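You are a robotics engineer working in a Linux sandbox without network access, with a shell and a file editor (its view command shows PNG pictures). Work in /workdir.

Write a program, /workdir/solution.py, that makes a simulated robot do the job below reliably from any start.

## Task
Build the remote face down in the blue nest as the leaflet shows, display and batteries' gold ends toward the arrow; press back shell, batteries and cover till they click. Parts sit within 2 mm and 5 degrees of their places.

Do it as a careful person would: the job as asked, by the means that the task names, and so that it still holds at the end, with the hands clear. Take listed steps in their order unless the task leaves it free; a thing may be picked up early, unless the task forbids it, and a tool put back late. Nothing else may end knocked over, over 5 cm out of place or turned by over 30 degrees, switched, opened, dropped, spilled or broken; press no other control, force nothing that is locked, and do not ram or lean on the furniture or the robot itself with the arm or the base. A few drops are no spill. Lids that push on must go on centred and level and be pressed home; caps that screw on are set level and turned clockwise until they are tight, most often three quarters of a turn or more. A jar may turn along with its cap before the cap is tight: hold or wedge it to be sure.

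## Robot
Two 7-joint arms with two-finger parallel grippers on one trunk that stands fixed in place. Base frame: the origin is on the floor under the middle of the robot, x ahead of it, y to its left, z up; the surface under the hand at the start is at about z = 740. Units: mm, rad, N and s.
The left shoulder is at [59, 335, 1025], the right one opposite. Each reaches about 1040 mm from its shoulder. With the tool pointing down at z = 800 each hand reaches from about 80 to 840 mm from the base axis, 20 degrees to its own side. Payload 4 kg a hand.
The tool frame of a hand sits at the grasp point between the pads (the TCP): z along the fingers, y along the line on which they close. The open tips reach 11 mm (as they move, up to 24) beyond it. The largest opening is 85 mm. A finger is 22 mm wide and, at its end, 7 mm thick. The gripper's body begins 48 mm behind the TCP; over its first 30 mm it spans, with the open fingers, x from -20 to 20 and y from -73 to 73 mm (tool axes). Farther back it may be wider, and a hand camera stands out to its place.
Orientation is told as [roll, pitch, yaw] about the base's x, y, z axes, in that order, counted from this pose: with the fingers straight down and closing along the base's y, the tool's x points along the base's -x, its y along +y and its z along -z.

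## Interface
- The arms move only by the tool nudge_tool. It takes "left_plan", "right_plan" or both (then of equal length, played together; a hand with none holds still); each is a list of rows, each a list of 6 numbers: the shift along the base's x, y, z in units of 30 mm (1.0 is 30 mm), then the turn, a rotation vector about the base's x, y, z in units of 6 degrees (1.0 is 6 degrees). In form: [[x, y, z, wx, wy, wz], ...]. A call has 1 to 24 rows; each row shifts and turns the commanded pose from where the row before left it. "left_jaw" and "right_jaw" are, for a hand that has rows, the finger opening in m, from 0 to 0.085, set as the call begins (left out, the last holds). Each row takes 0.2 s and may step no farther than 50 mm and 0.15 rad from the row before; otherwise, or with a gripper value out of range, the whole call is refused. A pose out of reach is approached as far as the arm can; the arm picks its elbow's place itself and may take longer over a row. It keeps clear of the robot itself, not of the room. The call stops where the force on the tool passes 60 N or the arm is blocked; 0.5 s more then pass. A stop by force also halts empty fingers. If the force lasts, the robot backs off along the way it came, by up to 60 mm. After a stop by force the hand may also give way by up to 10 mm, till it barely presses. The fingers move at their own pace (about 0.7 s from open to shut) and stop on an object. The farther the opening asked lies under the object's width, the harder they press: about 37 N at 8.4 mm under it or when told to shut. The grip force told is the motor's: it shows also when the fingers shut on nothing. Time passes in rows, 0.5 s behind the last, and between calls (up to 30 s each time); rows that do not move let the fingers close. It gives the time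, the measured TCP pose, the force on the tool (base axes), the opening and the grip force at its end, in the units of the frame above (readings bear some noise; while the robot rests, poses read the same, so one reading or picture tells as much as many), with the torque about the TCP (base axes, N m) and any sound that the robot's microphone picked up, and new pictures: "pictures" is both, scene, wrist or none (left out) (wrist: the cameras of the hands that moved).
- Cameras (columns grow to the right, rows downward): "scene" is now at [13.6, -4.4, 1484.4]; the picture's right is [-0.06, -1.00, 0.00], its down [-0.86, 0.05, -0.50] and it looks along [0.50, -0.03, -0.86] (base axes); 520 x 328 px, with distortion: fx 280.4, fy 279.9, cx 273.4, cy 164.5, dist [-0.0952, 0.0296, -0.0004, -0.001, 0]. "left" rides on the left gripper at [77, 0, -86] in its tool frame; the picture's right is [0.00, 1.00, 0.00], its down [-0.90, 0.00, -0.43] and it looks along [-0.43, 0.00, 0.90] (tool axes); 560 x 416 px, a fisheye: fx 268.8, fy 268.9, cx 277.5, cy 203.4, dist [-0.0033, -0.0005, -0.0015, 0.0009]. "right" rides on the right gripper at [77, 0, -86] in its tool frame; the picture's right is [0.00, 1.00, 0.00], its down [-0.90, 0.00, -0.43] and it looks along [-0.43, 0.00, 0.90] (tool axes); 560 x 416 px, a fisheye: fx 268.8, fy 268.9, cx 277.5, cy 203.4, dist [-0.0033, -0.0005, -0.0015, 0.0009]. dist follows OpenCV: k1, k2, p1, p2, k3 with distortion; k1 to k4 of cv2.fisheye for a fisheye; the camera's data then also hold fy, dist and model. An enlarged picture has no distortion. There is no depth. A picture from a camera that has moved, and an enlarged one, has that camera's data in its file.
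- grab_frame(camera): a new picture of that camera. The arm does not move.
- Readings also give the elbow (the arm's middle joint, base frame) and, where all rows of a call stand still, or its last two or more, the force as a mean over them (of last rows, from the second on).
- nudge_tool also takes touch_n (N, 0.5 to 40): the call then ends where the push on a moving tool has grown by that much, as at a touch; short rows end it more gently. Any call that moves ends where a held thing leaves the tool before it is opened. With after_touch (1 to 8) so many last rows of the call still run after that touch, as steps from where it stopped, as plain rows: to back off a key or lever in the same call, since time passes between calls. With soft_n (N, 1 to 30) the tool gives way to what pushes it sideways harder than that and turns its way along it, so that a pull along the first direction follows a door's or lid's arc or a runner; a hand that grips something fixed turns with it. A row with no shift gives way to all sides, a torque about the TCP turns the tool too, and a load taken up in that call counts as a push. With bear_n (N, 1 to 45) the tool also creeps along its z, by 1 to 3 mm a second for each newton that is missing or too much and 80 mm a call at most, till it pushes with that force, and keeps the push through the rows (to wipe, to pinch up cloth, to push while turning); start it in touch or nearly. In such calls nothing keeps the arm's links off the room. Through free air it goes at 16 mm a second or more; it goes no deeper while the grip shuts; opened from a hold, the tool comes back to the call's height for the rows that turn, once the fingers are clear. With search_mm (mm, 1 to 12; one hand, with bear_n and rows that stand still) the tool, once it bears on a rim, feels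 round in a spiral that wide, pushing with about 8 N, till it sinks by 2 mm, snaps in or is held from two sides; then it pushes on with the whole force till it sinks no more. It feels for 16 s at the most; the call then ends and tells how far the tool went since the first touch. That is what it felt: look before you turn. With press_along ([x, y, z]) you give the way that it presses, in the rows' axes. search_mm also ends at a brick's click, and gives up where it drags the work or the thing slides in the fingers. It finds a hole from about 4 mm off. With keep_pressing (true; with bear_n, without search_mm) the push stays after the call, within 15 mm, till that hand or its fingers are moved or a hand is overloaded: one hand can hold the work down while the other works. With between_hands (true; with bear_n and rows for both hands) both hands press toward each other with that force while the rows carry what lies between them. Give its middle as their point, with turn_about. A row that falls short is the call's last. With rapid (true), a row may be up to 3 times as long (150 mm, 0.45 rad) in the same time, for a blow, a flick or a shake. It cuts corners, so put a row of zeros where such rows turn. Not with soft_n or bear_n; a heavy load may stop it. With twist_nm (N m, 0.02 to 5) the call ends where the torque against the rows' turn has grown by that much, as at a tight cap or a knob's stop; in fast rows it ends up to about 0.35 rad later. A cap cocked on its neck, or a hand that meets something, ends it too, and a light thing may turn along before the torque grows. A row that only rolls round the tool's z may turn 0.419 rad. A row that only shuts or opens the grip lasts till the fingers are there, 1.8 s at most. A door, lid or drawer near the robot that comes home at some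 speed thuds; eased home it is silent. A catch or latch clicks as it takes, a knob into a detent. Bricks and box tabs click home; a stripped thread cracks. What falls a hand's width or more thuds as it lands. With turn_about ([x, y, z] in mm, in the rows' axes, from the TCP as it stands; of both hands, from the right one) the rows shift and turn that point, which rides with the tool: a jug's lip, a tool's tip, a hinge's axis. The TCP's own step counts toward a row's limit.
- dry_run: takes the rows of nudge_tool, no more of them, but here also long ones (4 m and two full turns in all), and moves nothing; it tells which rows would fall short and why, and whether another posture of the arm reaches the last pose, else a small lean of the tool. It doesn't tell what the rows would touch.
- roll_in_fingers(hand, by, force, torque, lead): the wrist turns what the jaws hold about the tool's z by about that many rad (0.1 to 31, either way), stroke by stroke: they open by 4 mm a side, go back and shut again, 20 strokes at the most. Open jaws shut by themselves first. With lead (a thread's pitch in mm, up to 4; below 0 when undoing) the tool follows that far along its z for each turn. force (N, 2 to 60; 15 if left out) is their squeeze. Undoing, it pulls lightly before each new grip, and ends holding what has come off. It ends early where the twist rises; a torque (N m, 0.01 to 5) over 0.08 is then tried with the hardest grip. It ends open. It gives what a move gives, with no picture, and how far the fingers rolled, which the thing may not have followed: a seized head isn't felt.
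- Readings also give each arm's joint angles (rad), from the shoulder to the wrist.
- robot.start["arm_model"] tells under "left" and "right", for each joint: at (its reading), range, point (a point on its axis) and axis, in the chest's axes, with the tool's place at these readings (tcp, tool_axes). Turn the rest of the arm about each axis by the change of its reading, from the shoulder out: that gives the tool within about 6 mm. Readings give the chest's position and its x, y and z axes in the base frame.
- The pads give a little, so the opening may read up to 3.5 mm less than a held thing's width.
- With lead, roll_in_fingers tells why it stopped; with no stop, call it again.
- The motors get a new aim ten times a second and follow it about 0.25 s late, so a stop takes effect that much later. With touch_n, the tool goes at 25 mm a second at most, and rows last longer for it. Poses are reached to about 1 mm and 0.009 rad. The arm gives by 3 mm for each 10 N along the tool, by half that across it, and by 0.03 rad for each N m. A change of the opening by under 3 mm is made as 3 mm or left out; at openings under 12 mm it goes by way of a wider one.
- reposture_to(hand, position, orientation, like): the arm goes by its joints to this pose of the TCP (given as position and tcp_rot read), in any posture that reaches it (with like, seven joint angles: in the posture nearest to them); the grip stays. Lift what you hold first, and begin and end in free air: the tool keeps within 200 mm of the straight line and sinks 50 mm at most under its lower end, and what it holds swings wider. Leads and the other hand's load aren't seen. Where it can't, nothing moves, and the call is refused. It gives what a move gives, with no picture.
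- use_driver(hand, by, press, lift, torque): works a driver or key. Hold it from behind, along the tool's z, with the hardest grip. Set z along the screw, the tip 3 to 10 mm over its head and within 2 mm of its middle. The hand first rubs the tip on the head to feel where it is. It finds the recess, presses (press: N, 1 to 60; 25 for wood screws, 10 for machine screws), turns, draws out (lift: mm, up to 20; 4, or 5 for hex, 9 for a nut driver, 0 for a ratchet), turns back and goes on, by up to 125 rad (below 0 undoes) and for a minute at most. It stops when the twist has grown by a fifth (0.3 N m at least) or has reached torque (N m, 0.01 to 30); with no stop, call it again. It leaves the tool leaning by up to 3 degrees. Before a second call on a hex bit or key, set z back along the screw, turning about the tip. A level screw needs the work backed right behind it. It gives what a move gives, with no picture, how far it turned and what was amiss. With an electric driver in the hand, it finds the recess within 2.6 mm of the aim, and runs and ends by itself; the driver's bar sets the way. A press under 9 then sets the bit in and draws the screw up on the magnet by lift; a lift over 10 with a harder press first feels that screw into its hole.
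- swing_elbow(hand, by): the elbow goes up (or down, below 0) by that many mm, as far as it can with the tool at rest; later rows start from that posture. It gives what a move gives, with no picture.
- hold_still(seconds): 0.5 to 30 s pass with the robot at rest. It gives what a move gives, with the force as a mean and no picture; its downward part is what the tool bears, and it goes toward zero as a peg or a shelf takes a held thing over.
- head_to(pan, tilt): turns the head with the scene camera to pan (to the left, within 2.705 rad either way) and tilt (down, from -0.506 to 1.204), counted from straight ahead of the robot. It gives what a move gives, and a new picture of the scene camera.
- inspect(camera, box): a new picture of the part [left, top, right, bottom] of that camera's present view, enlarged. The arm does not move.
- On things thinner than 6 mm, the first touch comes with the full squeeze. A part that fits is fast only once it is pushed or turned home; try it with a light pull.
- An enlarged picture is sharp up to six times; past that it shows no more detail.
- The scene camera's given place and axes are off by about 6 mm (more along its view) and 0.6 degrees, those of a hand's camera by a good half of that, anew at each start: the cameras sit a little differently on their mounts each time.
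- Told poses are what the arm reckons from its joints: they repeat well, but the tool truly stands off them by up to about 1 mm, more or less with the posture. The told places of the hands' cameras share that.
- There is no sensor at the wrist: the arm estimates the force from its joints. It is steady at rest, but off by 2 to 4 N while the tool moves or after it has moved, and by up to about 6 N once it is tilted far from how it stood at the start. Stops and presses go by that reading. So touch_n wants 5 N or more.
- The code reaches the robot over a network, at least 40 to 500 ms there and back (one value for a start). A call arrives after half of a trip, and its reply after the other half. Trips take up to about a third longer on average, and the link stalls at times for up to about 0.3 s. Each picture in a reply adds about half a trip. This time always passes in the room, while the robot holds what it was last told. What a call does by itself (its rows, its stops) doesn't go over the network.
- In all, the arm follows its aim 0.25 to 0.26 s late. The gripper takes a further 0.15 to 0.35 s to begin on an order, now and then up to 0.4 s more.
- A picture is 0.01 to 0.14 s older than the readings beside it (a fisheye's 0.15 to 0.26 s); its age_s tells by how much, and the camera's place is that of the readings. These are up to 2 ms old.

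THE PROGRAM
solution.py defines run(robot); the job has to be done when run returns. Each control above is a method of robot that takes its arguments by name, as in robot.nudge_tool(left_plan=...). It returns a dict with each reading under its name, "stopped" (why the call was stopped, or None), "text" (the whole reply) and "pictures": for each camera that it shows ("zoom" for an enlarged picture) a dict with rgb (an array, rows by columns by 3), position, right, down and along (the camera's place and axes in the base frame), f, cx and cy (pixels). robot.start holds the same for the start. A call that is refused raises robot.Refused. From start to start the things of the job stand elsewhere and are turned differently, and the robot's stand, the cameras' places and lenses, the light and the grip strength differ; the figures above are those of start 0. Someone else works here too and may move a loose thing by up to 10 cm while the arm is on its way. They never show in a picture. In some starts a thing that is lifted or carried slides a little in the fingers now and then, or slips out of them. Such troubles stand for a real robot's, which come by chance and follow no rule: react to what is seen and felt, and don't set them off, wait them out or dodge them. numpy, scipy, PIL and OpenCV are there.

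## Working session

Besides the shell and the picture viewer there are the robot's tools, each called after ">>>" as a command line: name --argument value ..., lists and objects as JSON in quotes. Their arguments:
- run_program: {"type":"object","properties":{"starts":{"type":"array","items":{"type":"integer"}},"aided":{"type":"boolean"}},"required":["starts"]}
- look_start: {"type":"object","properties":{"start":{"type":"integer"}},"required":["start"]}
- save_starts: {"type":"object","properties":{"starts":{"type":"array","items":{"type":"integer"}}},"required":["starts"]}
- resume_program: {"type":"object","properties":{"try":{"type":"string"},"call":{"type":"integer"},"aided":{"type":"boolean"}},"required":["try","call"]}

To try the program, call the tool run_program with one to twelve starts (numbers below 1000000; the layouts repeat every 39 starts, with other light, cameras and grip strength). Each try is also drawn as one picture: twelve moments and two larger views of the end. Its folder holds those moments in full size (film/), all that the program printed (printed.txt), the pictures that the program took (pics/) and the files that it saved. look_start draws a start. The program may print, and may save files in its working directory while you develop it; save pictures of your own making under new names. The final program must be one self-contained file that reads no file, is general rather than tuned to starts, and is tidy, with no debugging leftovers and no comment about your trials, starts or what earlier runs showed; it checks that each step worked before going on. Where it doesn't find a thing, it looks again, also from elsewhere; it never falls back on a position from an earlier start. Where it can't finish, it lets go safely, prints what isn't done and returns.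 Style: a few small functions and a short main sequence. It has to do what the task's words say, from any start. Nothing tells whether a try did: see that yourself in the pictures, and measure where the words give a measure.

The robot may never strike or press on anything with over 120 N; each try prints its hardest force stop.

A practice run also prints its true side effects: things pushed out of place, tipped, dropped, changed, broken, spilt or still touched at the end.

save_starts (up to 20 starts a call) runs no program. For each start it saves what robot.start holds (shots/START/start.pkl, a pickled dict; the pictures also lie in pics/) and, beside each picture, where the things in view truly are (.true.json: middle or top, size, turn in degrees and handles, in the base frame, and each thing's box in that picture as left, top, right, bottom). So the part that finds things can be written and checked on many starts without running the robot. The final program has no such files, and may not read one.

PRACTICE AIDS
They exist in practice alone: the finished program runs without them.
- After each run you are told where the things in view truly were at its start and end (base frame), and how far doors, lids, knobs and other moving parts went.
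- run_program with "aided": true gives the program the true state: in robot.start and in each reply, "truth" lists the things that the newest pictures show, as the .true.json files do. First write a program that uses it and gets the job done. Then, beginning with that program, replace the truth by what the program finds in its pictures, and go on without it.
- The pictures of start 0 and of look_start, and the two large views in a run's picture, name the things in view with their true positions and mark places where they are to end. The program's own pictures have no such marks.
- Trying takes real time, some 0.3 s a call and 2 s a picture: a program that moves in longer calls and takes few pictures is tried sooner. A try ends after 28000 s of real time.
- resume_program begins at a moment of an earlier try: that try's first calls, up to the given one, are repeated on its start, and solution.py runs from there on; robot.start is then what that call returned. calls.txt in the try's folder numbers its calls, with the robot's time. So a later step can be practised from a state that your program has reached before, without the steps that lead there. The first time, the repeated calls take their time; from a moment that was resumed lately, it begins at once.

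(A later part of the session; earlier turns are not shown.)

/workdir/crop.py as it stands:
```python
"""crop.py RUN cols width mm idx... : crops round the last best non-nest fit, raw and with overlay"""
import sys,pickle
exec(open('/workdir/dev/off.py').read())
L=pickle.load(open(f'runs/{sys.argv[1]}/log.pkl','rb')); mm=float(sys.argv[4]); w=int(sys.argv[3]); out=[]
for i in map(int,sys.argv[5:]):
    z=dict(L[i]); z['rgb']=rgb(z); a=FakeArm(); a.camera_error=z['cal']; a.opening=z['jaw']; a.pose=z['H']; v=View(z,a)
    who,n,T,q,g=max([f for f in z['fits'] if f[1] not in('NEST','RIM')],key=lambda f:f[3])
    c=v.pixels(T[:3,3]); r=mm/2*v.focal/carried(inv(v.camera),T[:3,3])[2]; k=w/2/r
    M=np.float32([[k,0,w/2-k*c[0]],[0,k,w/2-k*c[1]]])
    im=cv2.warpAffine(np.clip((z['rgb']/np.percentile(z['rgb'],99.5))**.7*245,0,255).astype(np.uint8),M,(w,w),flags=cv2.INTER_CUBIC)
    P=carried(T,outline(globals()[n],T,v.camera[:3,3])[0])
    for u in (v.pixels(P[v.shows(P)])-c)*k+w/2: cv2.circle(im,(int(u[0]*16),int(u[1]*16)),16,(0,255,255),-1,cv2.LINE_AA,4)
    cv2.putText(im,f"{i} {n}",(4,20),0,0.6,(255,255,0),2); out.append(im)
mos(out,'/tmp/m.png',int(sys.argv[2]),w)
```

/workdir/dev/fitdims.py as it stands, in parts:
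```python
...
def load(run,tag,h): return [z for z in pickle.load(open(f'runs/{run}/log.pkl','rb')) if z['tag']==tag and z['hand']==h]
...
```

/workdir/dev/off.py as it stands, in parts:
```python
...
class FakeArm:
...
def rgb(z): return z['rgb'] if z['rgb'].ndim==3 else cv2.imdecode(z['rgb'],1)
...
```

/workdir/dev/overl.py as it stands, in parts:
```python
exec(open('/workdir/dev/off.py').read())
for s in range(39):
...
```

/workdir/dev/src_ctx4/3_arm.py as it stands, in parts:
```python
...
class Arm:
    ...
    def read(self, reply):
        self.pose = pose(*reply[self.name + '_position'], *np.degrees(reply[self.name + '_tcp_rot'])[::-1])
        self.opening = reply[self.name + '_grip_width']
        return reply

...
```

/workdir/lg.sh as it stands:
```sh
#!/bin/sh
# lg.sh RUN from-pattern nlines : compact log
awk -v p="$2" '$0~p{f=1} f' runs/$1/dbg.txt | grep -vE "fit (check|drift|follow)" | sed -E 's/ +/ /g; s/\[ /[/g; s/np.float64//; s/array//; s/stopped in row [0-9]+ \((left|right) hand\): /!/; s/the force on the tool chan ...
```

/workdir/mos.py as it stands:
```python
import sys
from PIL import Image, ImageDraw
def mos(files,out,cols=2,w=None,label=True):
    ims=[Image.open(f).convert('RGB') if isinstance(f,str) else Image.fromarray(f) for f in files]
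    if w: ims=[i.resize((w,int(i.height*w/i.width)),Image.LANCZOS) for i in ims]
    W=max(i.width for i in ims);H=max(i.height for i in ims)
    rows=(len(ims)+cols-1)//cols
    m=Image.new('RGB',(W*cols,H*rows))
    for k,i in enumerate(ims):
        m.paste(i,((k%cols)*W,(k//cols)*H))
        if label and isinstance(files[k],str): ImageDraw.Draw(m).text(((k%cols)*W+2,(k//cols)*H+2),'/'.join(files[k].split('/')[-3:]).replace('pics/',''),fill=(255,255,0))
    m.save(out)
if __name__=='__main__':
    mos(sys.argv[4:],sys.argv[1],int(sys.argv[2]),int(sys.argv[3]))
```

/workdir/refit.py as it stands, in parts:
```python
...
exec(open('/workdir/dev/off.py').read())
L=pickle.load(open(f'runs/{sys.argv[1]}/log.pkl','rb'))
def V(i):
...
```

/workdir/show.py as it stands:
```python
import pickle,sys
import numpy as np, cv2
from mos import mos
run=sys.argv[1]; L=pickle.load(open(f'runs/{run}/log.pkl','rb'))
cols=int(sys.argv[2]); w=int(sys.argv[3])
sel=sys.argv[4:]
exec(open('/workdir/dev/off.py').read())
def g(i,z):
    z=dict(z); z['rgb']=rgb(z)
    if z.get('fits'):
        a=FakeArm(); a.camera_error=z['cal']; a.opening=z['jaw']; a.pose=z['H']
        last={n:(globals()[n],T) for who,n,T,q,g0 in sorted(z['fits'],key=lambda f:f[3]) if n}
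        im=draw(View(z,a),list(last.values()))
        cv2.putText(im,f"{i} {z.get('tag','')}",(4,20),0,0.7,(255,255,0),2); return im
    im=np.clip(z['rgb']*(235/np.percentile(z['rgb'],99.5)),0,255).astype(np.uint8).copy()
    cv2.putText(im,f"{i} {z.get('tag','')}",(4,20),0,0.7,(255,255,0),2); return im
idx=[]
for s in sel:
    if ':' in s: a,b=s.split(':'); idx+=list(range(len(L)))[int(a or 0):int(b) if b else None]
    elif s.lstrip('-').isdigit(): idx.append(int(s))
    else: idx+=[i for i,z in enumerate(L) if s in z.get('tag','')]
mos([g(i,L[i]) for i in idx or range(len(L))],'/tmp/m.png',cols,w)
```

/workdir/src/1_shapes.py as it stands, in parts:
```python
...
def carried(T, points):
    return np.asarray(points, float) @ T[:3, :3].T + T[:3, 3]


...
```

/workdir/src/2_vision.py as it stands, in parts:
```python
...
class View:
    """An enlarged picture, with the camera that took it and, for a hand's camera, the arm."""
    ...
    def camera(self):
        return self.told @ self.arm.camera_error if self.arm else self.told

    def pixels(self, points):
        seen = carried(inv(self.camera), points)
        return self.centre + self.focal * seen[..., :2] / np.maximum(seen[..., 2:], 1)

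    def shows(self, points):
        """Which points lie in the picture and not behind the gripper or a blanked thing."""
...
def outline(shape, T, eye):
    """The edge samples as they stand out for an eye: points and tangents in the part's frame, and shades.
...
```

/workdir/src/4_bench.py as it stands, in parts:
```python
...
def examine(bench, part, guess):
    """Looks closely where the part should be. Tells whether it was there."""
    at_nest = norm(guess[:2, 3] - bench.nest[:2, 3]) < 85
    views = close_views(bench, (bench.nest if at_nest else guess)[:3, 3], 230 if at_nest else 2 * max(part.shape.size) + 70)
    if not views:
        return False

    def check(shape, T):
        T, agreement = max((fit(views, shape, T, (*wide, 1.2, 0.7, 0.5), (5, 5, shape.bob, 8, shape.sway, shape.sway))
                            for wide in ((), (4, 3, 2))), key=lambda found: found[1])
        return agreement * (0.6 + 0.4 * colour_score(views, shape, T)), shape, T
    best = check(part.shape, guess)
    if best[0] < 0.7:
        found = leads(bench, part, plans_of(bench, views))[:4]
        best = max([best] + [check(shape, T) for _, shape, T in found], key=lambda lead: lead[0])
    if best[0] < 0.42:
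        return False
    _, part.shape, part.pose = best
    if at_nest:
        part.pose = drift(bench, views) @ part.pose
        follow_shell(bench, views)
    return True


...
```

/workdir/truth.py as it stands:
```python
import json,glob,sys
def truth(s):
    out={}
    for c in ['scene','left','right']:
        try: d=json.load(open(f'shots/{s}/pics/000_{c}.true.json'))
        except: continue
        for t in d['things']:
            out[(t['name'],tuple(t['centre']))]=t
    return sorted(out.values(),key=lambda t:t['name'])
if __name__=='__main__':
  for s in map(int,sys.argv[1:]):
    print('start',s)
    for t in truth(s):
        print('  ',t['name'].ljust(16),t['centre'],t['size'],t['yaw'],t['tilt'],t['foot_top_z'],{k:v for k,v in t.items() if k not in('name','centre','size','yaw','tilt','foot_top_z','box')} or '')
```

View /tmp/m.png

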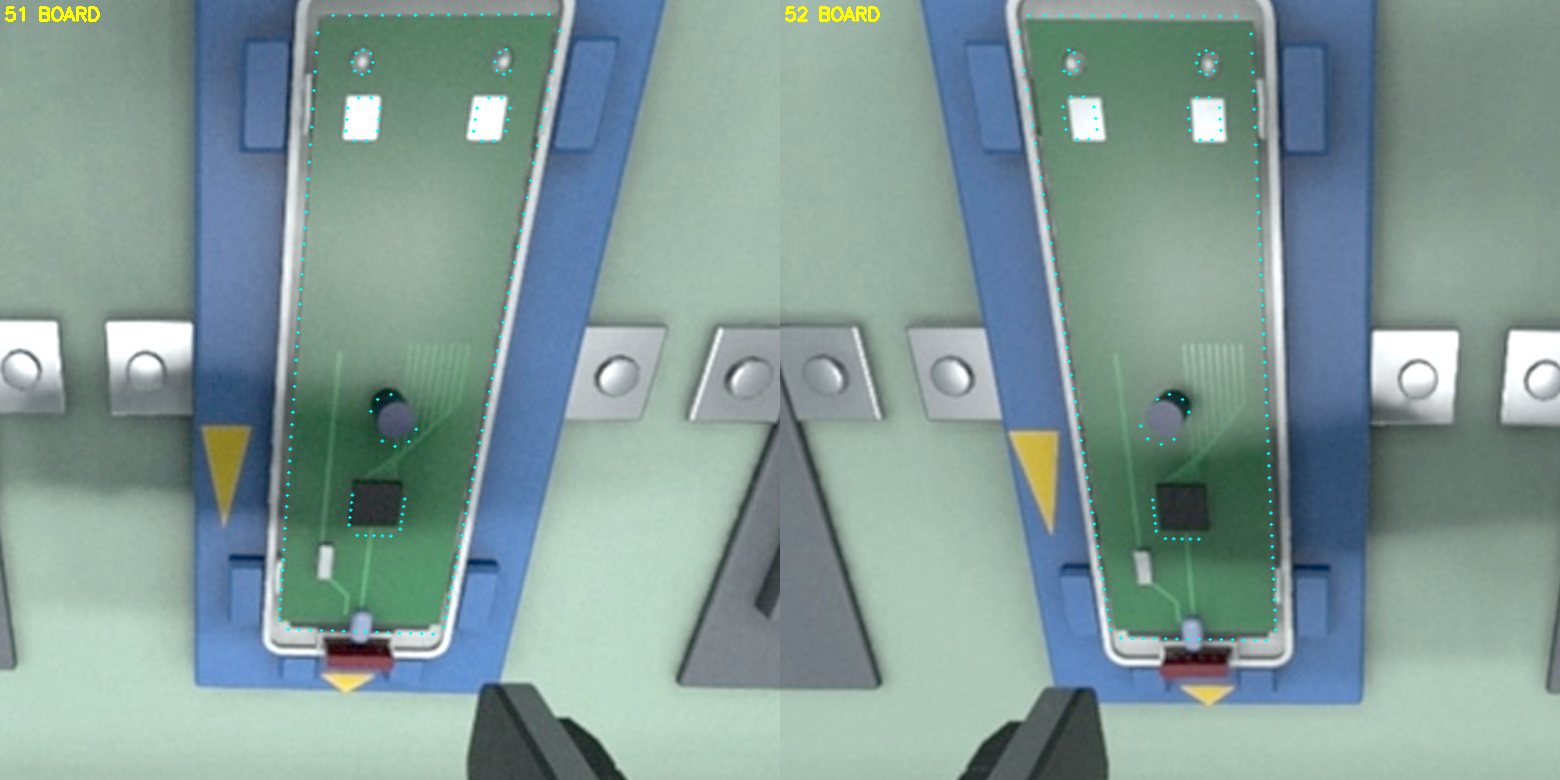

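```bash
cd /workdir && ./lg.sh 035_start2 '^press back' 48 140 | tail -n +6; echo; echo == 25;  ./lg.sh 035_start25 'locate front' 42 140
```

```text
press back shell 
 mv r t441 [0.8 0.7 45. -0. -0.4 0.1] miss [1.4 1.3 14. ] F [-5.6, -1.5, 19.1] w 0.0 14.7 ['heard: snap'] 
 mv r t442 [-2.6 -2.4 47.6 -0.2 0.4 -0.2] miss [-2. -1.8 -14.4] F [-3.2, -0.5, 1.2] w 0.0 20.0 
locate back shell 
 => back shell BACK [-0.2 -0.2 4.5 -0.2 0.1 -0.1] off [1. -0.2 -0.1 0.1 0.1 -0.1]
locate first battery 
 => first battery BATTERY [-49.9 -290.9 5.1 -0. 1. 0.1] 
pick first battery ('right', ([-12. , 0. , 21.9, 180. , 0. , 0. ]), 10.5, (0.4))
 fit pick BATTERY [81] q0.77 [-50.1 -290.8 5.1 -0.1 1. 0.1] d [-0.2 0. -0. -0.1 -0. 0. ]
 mv r t463 [-61.3 -290.3 26.7 -179.8 -0.9 -0.3] miss [0.5 0.5 0.2] F [-0.8, 3.3, 1.8] w 16.3 0.9 
 mv r t465 [-61.3 -289.8 26.8 179.9 -0.8 -0.1] miss F [0.0, 3.3, 2.1] w 16.0 25.0 
 mv r t467 [-61.6 -290.3 26.6 179.8 -0.8 -0.1] miss F [-1.1, 3.3, 2.0] w 17.2 1.3 
Trying again: the grip on the first battery missed
locate first battery 
 => first battery BATTERY [-49.8 -290.9 5.3 -0.1 1.2 0.1] 
pick first battery ('right', ([13.4, 0. , 22.7, 180. , 12. , 0. ]), 10.5, (2.0))
 fit pick BATTERY [84] q0.78 [-49.7 -291. 5.3 0. 1.2 0.1] d [0.2 -0.1 -0. 0.1 0. 0. ]
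 mv r t479 [-36.2 -291. 29.1 -179.8 10.7 0.2] miss [-0.4 0.1 2.1] F [-2.2, 0.5, 4.5] w 16.8 0.2 
 mv r t481 [-35.3 -290.7 27.9 -179.9 11.2 0.1] miss F [-1.5, 3.6, 3.4] w 10.4 19.3 
insert 
 fit measure_grip BATTERY [85] q0.34 [-45.8 11.9 44.7 -0.4 0.2 0.1] d [0.6 -0. -0. -0.2 0. -0. ]
 fit measure_grip BATTERY [85] q0.34 [-45.9 11.9 44.7 -2.3 0.2 0.1] d [0.5 -0. -0. -2.2 0. -0. ]
 fit measure_grip BATTERY [86] q0.34 [-47.3 11.9 29.8 -0.9 0.2 0.1] d [-0. 0. 0. -0. 0. -0.]
 fit measure_grip BATTERY [86] q0.34 [-47.3 11.9 29.8 -1. 0.3 0.1] d [-0. -0. -0. -0.1 0.1 -0. ]
 mv r t490 [-34.2 12.4 42.3 -179.9 12.7 0.6] miss [-0.4 -0.2 3.2] F [-1.1, -0.5, 1.5] w 10.4 18.8 !touch
 mv r t492 [-34.2 12.1 42.6 -179.9 12.7 0.7] miss F [-0.9, -0.4, 2.9] w 15.1 0.0 
locate first battery 
 => first battery BATTERY [-47.9 12.4 19.7 -4.5 -0.3 0. ] off [-1.5 -0.1 5.7 -4.4 -0.3 0. ]
pick first battery ('left', ([0. , 0. , 21.5, -0. , 0. , 0. ]), 10.5, (-0.0))
 fit pick BATTERY [89] q0.79 [-47. 12.3 19.7 -3.9 -0.3 0. ] d [0.9 0. 0. 0.6 -0. -0. ]
 mv l t513 [-46.4 12. 41.9 -3.9 -0.3 -0.1] miss [0.8 -0.3 1.4] F [-0.5, -1.3, 3.7] w 16.0 0.1 
 mv l t515 [-46.3 12.7 41.7 -3.6 -0.5 0.1] miss F [0.8, -0.8, 2.2] w 10.0 16.2 
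insert 
 fit measure_grip BATTERY [90] q0.49 [-45.8 12.6 43.7 -0. 0.1 0.3] d [0.6 -0.1 -0. 0.2 0. -0. ]
 fit measure_grip BATTERY [90] q0.62 [-41.1 12.1 43.6 -0.9 0.1 0.3] d [5.2 -0.6 -0.1 -0.7 0. -0. ]
 fit measure_grip BATTERY [91] q0.49 [-47.6 12.2 30.1 -0.1 0.1 -0.1] d [0.1 0.1 -0. -0.1 0. 0. ]
 fit measure_grip BATTERY [91] q0.83 [-46.8 12.3 28.2 0. 1.2 -0.1] d [0.9 0.1 -1.9 0. 1.1 0. ]
 mv l t523 [-48.3 13. 43.4 -0.1 -1.3 0.3] miss [-0.1 0.5 3.8] F [-1.6, -0.6, 0.7] w 10.4 16.5 !touch
 mv l t524 [-48.3 13. 43.5 -0.1 -1.3 0.3] miss F [-1.4, -0.7, 0.2] w 15.1 0.0 
locate first battery 
 => first battery BATTERY [-46.9 10.4 10. -1.5 3.9 0.1] off [-0.7 -1.5 -4. -1.4 3.9 0.1]
press first battery 
 mv l t540 [-46.3 10. 42.7 0.1 -0.1 -0.3] miss [0.3 -0.4 22.2] F [-2.2, 0.4, 3.8] w 0.0 20.0 !touch

== 25
locate front shell 
 => front shell FRONT [-80.9 280.1 -3.8 -148.8 5.3 3. ] 
pick front shell ('left', ([0. , 0. , 21.3, -0. , 0. , 0. ]), 50.6, (-0.2))
 fit pick FRONT [20] q1.00 [-80.7 280.1 -3.8 -148.8 5.3 3. ] d [-0.1 0.1 0. -0.1 0. 0. ]
 mv l t152 [-82.6 280. 16.3 -149.1 5.2 3.2] miss [0.4 -0. -0.4] F [0.9, 0.6, 1.5] w 56.4 0.1 
 mv l t155 [-82.6 279.7 16.6 -149.1 5.4 2.8] miss F [1.1, 1.1, 1.2] w 50.4 21.5 
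insert 
 fit measure_grip FRONT [21] q0.94 [-0.5 -0.3 26.1 0.2 0. 1.1] d [-0.6 -0.3 -0.2 -0.1 -0. 1. ]
 fit measure_grip FRONT [21] q0.94 [-0.5 -0.3 26. 0.2 -0.1 1.8] d [-0.6 -0.4 -0.2 -0.1 -0.1 1.7]
 fit measure_grip FRONT [22] q0.98 [0.3 -0.6 11. 0.1 -0.1 0.4] d [0.5 0. 0.3 -0.1 -0.2 0.4]
 fit measure_grip FRONT [22] q0.98 [0.3 -0.6 11.1 0.1 -0. 0.7] d [0.5 0. 0.4 -0.1 -0.1 0.7]
 mv l t172 [-0.1 1.3 20.2 -0.2 0.1 -1.6] miss [-0.2 0.5 3.1] F [2.3, 0.1, 3.0] w 50.4 21.4 !touch
 mv l t174 [-0.1 1.3 20.2 -0.2 0.1 -1.7] miss F [2.3, 0.1, 2.8] w 56.0 0.0 
locate front shell 
 => front shell FRONT [-0. 0.5 -0.3 -0. -0.2 -0.5] off [-0. 0.5 -0.3 -0. -0.2 -0.5]
locate display 
 => display DISPLAY [50.1 214.9 -0.1 -0. -0.7 -0.1] 
pick display ('left', ([0. , -1.9, 23.6, 90. , 12. , 0. ]), 44, (0.3))
 fit pick DISPLAY [27] q0.83 [49.8 214.7 -0.1 -0.2 -0.7 -0. ] d [-0.4 -0.2 0. -0.2 0. 0. ]
 mv l t197 [48.9 212.6 22.5 89.7 11.9 -0.8] miss [-0.6 -0.2 -0.2] F [0.6, -1.3, 1.1] w 50.0 0.2 
 mv l t200 [49.3 212.8 23.3 89.7 11.9 -0.8] miss F [0.6, -1.3, 1.2] w 44.4 21.9 
insert 
 fit measure_grip DISPLAY [28] q0.88 [45. 0.7 26.6 0.2 -0. -0. ] d [-0.4 0.2 0.2 0.2 0.1 0.4]
 fit measure_grip DISPLAY [28] q0.89 [45. 0.6 26.9 0.2 0.2 0.1] d [-0.4 0. 0.5 0.3 0.3 0.5]
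 fit measure_grip DISPLAY [29] q0.99 [45.6 0.3 11.3 0.2 0.1 -0.1] d [0.2 0.2 0. 0. 0.1 -0.1]
 fit measure_grip DISPLAY [29] q1.00 [45.6 0.2 11.4 0.2 0.1 -0.2] d [0.2 0.1 0.1 0. 0.2 -0.2]
 mv l t211 [47.2 -2. 26.1 89.5 12.3 -0.3] miss [1.6 -0.1 5.6] F [3.4, -1.6, 0.7] w 44.4 22.0 !touch
 mv l t212 [45.1 -2. 25.4 89.5 12.3 -0.3] miss F [1.4, -1.7, -0.2] w 48.4 0.0 
locate display 
 => display DISPLAY [61.8 -8.6 5.3 9. 0.3 2.3] off [16.3 -9.1 4.6 9. 0.3 2.3]
pick display ('right', ([-12.3, 0. , 24.4, -0. , -12. , 0. ]), 38, (0.8))
 fit pick DISPLAY [32] q0.97 [61.8 -7.7 5.4 9. 0.3 2.3] d [0.2 1. -0. 0.1 -0. -0. ]
 mv r t239 [50.3 -9.9 32. 8.8 -11.9 2.1] miss [0.3 0.7 2.9] F [-0.1, 0.7, 5.7] w 44.4 0.0 
 mv r t241 [50.8 -9.5 33.7 8.7 -11.6 2.1] miss F [1.4, 0.5, 2.2] w 34.4 0.4 !the held thing left the tool; the commanded pose is now the 
Trying again: the right arm did not get through: !the held thing left the tool; the commanded pose is now the measured one
locate display 
 => display DISPLAY [63.6 -11.6 5.3 8.6 0.1 1.5] off [18.1 -12. 4.6 8.6 0.1 1.5]
pick display ('right', ([-12.3, 0. , 24.4, 0. , -12. , -0. ]), 38, (0.8))
 fit pick DISPLAY [35] q0.98 [63.5 -10.4 5.3 8.5 0.1 1.5] d [0.1 1.2 0. -0.1 0. 0. ]
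 mv r t256 [51.8 -12.3 31.8 8.3 -12. 1.5] miss [0.3 0.6 2.8] F [-0.1, 0.7, 5.1] w 44.0 0.7 
 mv r t258 [53. -13.1 32.9 8.3 -12.3 1.3] miss F [1.2, -0.1, 5.1] w 34.4 2.5 
 mv r t260 [52.9 -13.2 33.1 8.3 -12.2 1.3] miss F [0.4, 1.0, 0.6] w 44.0 0.1 
```

```bash
cd /workdir && python show.py 035_start25 3 520 29 30 31 32 35 -1; ./lg.sh 035_start25 'locate display' 200 140 | tail -n +29 | grep -E "=>|pick d|Trying|mv .*(touch|left)" | head -24
```

```text
Trying again: the grip on the display missed
 => display DISPLAY [65.7 -9.7 5.1 7.3 -0.1 -2.7] off [20.2 -10.2 4.4 7.3 -0.1 -2.7]
pick display ('left', ([0. , -1.9, 23.6, 90. , 12. , 0. ]), 44, (1.2))
 mv l t294 [45.7 -1.2 32. 90. 14. -1.2] miss [0.6 0.1 9.3] F [1.2, 1.0, 1.9] w 44.4 21.7 !touch
 => display DISPLAY [46.1 0.5 6.3 0.2 -2.6 4.1] off [0.7 0.1 5.6 0.2 -2.6 4.1]
pick display ('left', ([0. , -1.9, 23.6, 90. , 12. , 0. ]), 44, (0.8))
 mv l t328 [46. -1.8 30.6 89.7 11.9 -1.5] miss [1. 0.1 9.6] F [0.9, 0.5, 1.5] w 44.4 21.2 !touch
 => display DISPLAY [45.4 0.7 6.3 0.4 -2.4 4.1] off [-0.1 0.2 5.6 0.4 -2.4 4.1]
pick display ('left', ([0. , -1.9, 23.6, 90. , 12. , -0. ]), 44, (0.8))
 mv l t361 [45.8 -2. 30.4 89.6 11.5 -1.2] miss [0.8 -0.2 10. ] F [-0.1, 0.9, 2.1] w 44.4 21.7 !touch
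 => display DISPLAY [46.2 0.7 6.3 0.3 -2. 4.2] off [0.7 0.3 5.6 0.3 -2. 4.2]
pick display ('left', ([0. , -1.9, 23.6, 90. , 12. , -0. ]), 44, (0.9))
 mv l t394 [45.8 -0.9 33.2 89.7 15.1 0.1] miss [0.1 -0.5 9.8] F [1.7, 0.4, 1.2] w 44.4 19.6 !touch
 => display DISPLAY [45.8 0.4 6.2 -0.5 -2.6 3.8] off [0.3 -0.1 5.5 -0.5 -2.6 3.8]
pick display ('left', ([0. , -1.9, 23.6, 90. , 12. , 0. ]), 44, (0.8))
 mv l t428 [46. -2.9 29.9 89.9 12.1 -0.8] miss [0.6 -0.7 9.7] F [0.2, -1.0, 1.1] w 44.4 21.7 !touch
 => display DISPLAY [46. 0.4 6.3 0.2 -2.4 3.6] off [0.5 -0. 5.6 0.2 -2.4 3.6]
pick display ('left', ([-0. , -1.9, 23.6, 90. , 12. , 0. ]), 44, (0.8))
 mv l t461 [45.9 -2.2 29.7 89.6 12.2 -0.5] miss [0.5 -0.6 9.7] F [2.7, -1.5, 2.8] w 44.4 21.2 !touch
 => display DISPLAY [46. -0. 6.3 -0.2 -2.3 3.7] off [0.5 -0.5 5.6 -0.2 -2.3 3.7]
pick display ('left', ([0. , -1.9, 23.6, 90. , 12. , -0. ]), 44, (0.8))
 mv l t494 [45.4 -2.3 30.2 89.6 11.9 -1.2] miss [0.1 -0.5 9.6] F [0.9, 0.8, 1.7] w 44.4 21.3 !touch
 => display DISPLAY [45.7 0.2 6.4 0.2 -2. 4.1] off [0.3 -0.2 5.7 0.2 -2. 4.1]
pick display ('left', ([0. , -1.9, 23.6, 90. , 12. , 0. ]), 44, (0.8))
```

View /tmp/m.png

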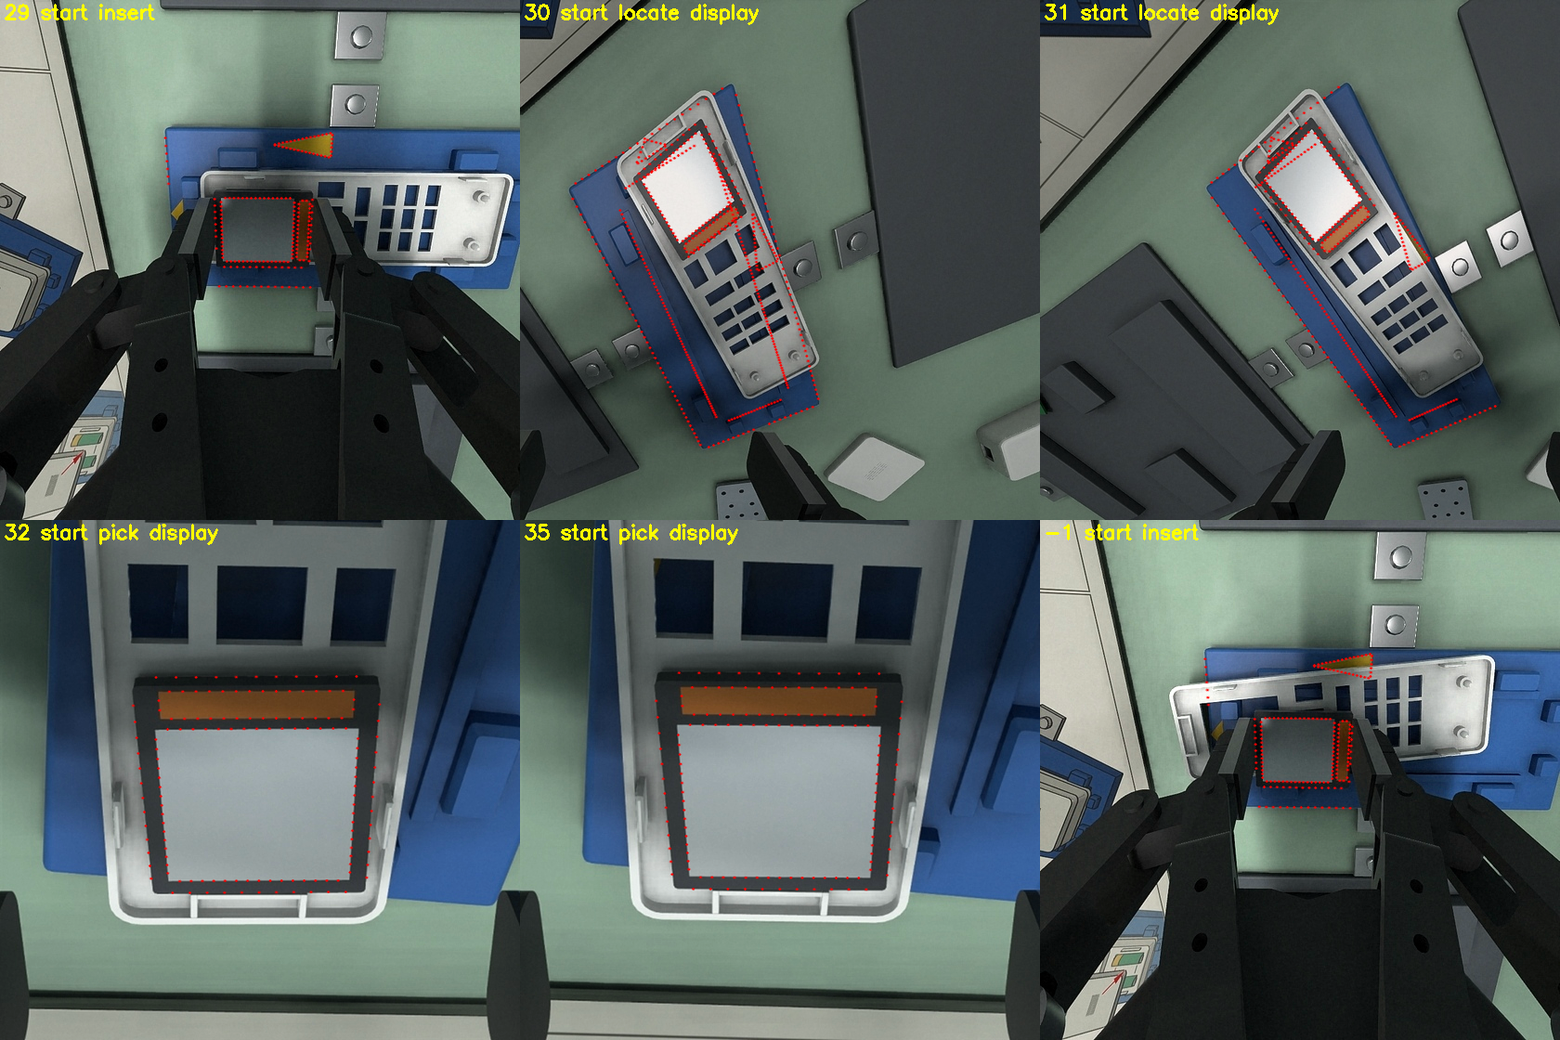

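```bash
cd /workdir
python crop.py 035_start2 4 400 70 79 80 81 85 86 87 88 92
```

```text
(no output)
```

View /tmp/m.png

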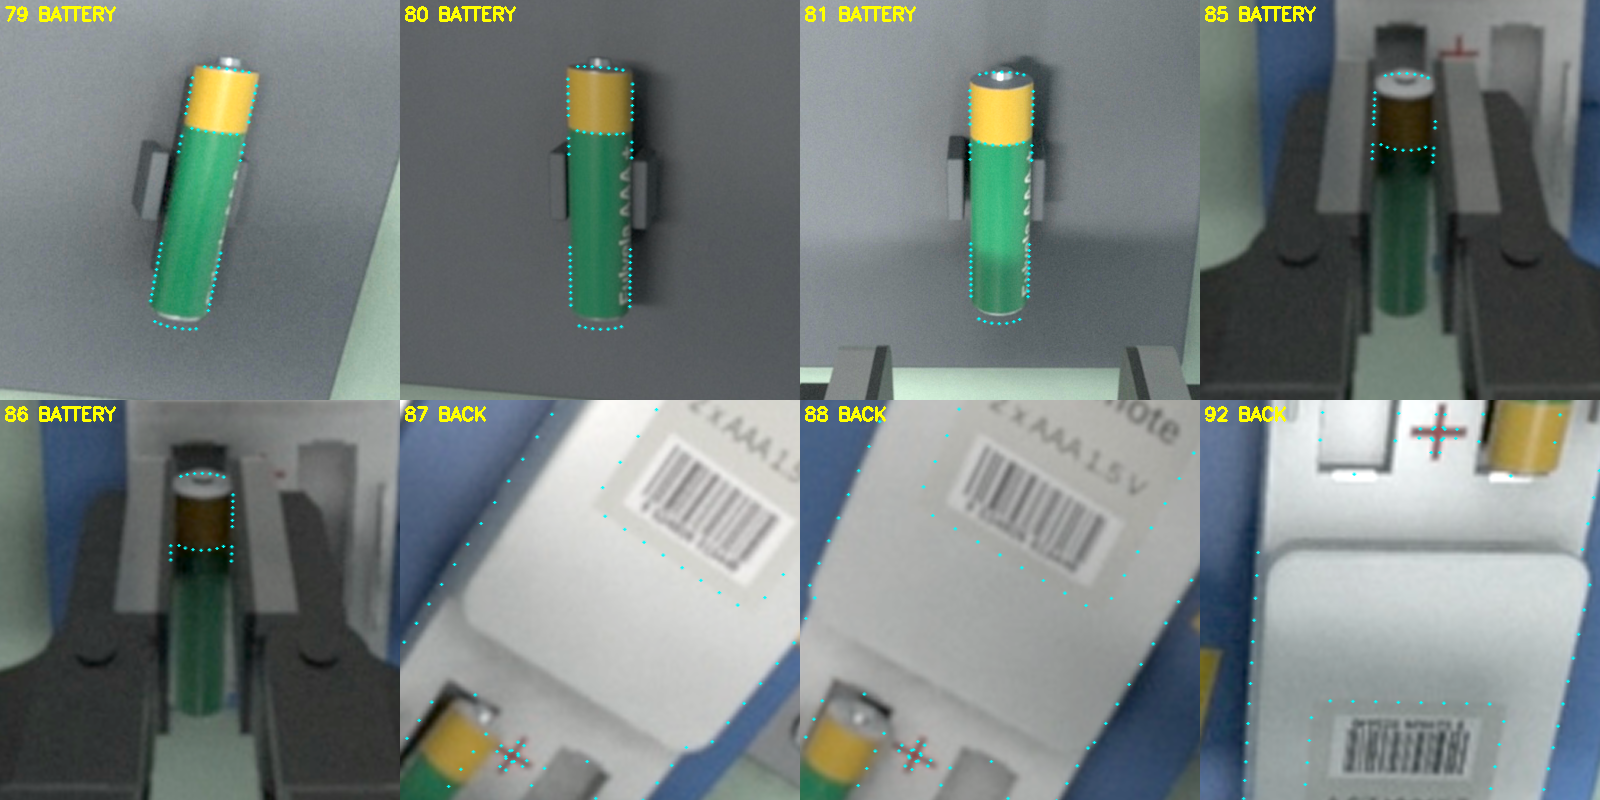

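```bash
cd /workdir && ./lg.sh 035_start3 'locate battery cover' 34 130 | grep -v measure_grip; echo; grep -E "^locate|=>|^press|heard|Trying" runs/035_start3/dbg.txt | grep -E "=>|heard|Trying" | sed -E 's/ +/ /g; s/\[ /[/g; s/=> [a-z ]+//' | cut -c1-125 | sed -n '9,36p'
```

```text
locate battery cover 
 => battery cover COVER [-100.5 -382.5 -11.8 82.9 0.3 1. ] 
pick battery cover ('right', ([0. , 0. , 21.6, 0. , 0. , 0. ]), 50.1, (-0.3))
 fit pick COVER [119] q1.00 [-101. -382.5 -11.7 83. 0.3 1. ] d [-0.1 0.4 0. 0.1 -0. -0. ]
 mv r t932 [-100.7 -382.3 9.4 82.9 0.3 1.3] miss [-0.2 0.2 0.3] F [-2.3, -0.2, -0.3] w 56.4 0.0 
 mv r t934 [-100.8 -382. 9.6 82.9 0.2 0.7] miss F [-2.7, -0.2, -0.9] w 50.4 17.6 
insert 
 mv r t938 [-94.8 -297.1 72.1 110.3 0.3 0.7] miss [-50.2 -297. 7.6] F [-1.7, -0.2, -1.7] w 44.4 0.1 !the held thing left the tool;
Trying again: the right arm did not get through: !the held thing left the tool; the commanded pose is now the measured one
locate battery cover 
 => battery cover COVER [-98.8 -308.4 -9.1 101.1 -1.5 -3.8] 
pick battery cover ('right', ([-0. , 0. , 21.6, 0. , 0. , 0. ]), 50.1, (-0.2))
 fit pick COVER [122] q1.00 [-98.8 -307.9 -9.1 101.3 -1.5 -3.8] d [0.5 -0.1 0.1 0.2 -0. -0. ]
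 mv r t960 [-100.2 -308.9 11.6 101.3 -1.5 -4. ] miss [-0.1 -0.2 -0.1] F [-1.6, 0.2, 0.1] w 55.9 0.0 
 mv r t962 [-100.2 -308.9 12. 101.3 -1.5 -4. ] miss F [-1.6, 0.2, 0.3] w 50.4 18.2 
insert 
 mv r t975 [-44.5 0.5 37.6 -179.6 0. -0.4] miss [0.3 0.3 2.3] F [-2.7, -0.1, 1.6] w 50.4 18.1 
 mv r t977 [-44.5 0.5 34.9 -179.3 0. 0. ] miss F [-1.5, 0.6, -0.3] w 55.6 0.0 
locate battery cover 
 => battery cover COVER [-45.2 0. 18.3 -179.8 4.9 -2.6] off [0.1 -0. 3.1 -0.1 4.9 -2.6]
press battery cover 
 mv r t996 [-45. 0.9 45.7 179.9 0.3 -0.3] miss [0.7 1.1 13. ] F [-6.4, -1.9, 16.7] w 0.0 27.6 
 mv r t998 [-46.3 -2. 50.5 -179.6 -0.3 0.2] miss [-0.6 -1.8 -13.2] F [-2.8, 0.6, 0.3] w 0.0 30.7 
locate battery cover 
 => battery cover COVER [-45.4 -0.7 18.4 179.7 4.8 -2.8] off [0.3 0.8 3.2 -0.3 4.8 -2.8]
press battery cover 
 mv r t1015 [-45.2 0.1 45.8 179.8 0.5 0. ] miss [0.7 1.1 13. ] F [-5.3, -2.9, 17.7] w 0.0 27.6 
 mv r t1017 [-46.9 -1.9 51. -179.7 -0.5 0. ] miss [-1. -0.9 -12.8] F [-1.8, 0.6, -0.3] w 0.0 30.4 
locate battery cover 
 => battery cover COVER [-45.9 -0.7 18. 179.6 4.5 -2.1] off [0.7 1. 2.8 -0.3 4.5 -2.1]

 BOARD [-73.9 322.8 -8.4 -139.1 -0. -1.1] 
 BOARD [-0.7 -0.3 7.8 0. -0.2 0.8] off [0.6 -0.2 2.8 0. -0.2 0.8]
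 BOARD [-0.6 -0.5 8.1 -0. 0.1 1.2] off [0.6 -0.3 3.1 -0. 0.1 1.2]
 BOARD [-1. 0.3 5.8 -0.1 0.1 3.5] off [0.2 0.4 0.8 -0.1 0.1 3.5]
 BACK [-129. -75.6 -9.8 -17.5 -0.9 -1.6] 
 BACK [-0.3 -0.3 5.6 0.3 0.2 -0. ] off [-0.1 -0.2 1. 0.3 0.2 -0. ]
 mv l t510 [0.6 -0.4 45. -0. -0.4 -0.1] miss [0.8 -0.1 14.3] F [-5.4, 4.8, 24.7] w 0.0 27.8 ['heard: snap'] 
Trying again: the left arm did not get through: None
 BACK [-0.4 -0.2 4.5 0.1 0.2 -0.2] off [-0.1 -0.1 -0.1 0.1 0.2 -0.2]
 BATTERY [-49.4 -290.6 5.5 0.2 0.2 -0. ] 
Trying again: the grip on the first battery missed
 BATTERY [-48.8 -290.4 4.9 0.1 -0.5 -0. ] 
Trying again: the grip on the first battery missed
 BATTERY [-49.1 -290.2 4.3 1.8 -0.3 -0. ] 
 BATTERY [-48.4 11.7 18.6 -4.7 -0.9 0.1] off [-2. -0.4 4.6 -4.9 -0.9 0.1]
 BATTERY [-47.9 11.7 18.4 -3.3 0.6 -0.1] off [-2. -0.6 4.4 -3.5 0.6 -0.1]
 mv l t680 [-46.7 11.3 42.2 180. -0.1 0. ] miss [1.2 -0.4 13.3] F [-5.7, 5.1, 27.4] w 0.0 27.9 ['heard: snap'] 
 BATTERY [-46.9 12.9 13.9 -2.2 -5. -0.7] off [-0.4 0.5 -0.1 -2.2 -5. -0.7]
Trying again: the left arm did not get through: None
 BATTERY [-46.2 12.8 14.2 -2.3 -5.4 -0.9] off [-0.2 0.4 0.2 -2.3 -5.4 -0.9]
Trying again: the left arm did not get through: None
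 BATTERY [-46.4 12.8 14.1 -2.1 -5.1 -0.4] off [-0.3 0.4 0.1 -2.2 -5.1 -0.4]
Trying again: the left arm did not get through: None
 BATTERY [-46.7 13. 13.3 -2. -4.9 -0.6] off [-0.8 0.6 -0.7 -2.1 -4.9 -0.6]
Trying again: the left arm did not get through: None
 BATTERY [-46.2 12.8 14.1 -2. -4.9 -0.8] off [-0.3 0.4 0.1 -2. -4.9 -0.8]
Trying again: the left arm did not get through: None
 BATTERY [-46.7 13. 13.3 -1.4 -4. -1.1] off [-0.8 0.6 -0.7 -1.5 -4. -1.1]
```

```bash
cd /workdir && cat > crop.py <<'E'
"""crop.py RUN cols width mm [SHAPE] idx... : crops round the last best non-nest fit, with overlay"""
import sys,pickle
exec(open('/workdir/dev/off.py').read())
L=pickle.load(open(f'runs/{sys.argv[1]}/log.pkl','rb')); mm=float(sys.argv[4]); w=int(sys.argv[3]); out=[]
want=None
for i in sys.argv[5:]:
    if not i.lstrip('-').isdigit(): want=i; continue
    i=int(i)
    z=dict(L[i]); z['rgb']=rgb(z); a=FakeArm(); a.camera_error=z['cal']; a.opening=z['jaw']; a.pose=z['H']; v=View(z,a)
    who,n,T,q,g=max([f for f in z['fits'] if f[1] not in('NEST','RIM') and f[0]!='follow_shell' and want in (None,f[1])],key=lambda f:f[3])
    c=v.pixels(T[:3,3]); r=mm/2*v.focal/carried(inv(v.camera),T[:3,3])[2]; k=w/2/r
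    M=np.float32([[k,0,w/2-k*c[0]],[0,k,w/2-k*c[1]]])
    im=cv2.warpAffine(np.clip((z['rgb']/np.percentile(z['rgb'],99.5))**.8*245,0,255).astype(np.uint8),M,(w,w),flags=cv2.INTER_CUBIC)
    P=carried(T,outline(globals()[n],T,v.camera[:3,3])[0])
    for u in (v.pixels(P[v.shows(P)])-c)*k+w/2: cv2.circle(im,(int(u[0]*16),int(u[1]*16)),16,(255,0,255),-1,cv2.LINE_AA,4)
    cv2.putText(im,f"{i} {n} {q:.2f}",(4,20),0,0.6,(255,255,0),2); out.append(im)
mos(out,'/tmp/m.png',int(sys.argv[2]),w)
E
grep -E "fit (check|measure_grip) (BATTERY|COVER)" runs/035_start3/dbg.txt | awk '{print $2,$3,$4,$5}' | uniq | sed -E 's/ q.*//' | uniq | tr '\n' ';' | sed 's/check //g; s/measure_grip/mg/g; s/BATTERY/B/g'
```

```text
B [72, 73];B [75, 76];B [78, 79];mg B [81];mg B [82];B [83, 84];mg B [86];mg B [87];B [88, 89];B [90, 91];B [92, 93];B [94, 95];B [96, 97];B [98, 99];B [100, 101];B [102, 103];B [105, 106];B [108, 109];mg B [111];mg B [112];B [113, 114];B [115, 116];COVER [117, 118];COVER [120, 121];mg COVER [123];mg COVER [124];COVER [125, 126];COVER [127, 128];COVER [129, 130];COVER [131, 132];COVER [133, 134];COVER [135, 136];COVER [137, 138];COVER [139, 140];COVER [141, 142];COVER [143, 144];
```

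```bash
cd /workdir && python crop.py 035_start3 4 400 80 BATTERY 83 84 90 91 115 116 COVER 123 124 125 126 129 130
```

```text
(no output)
```

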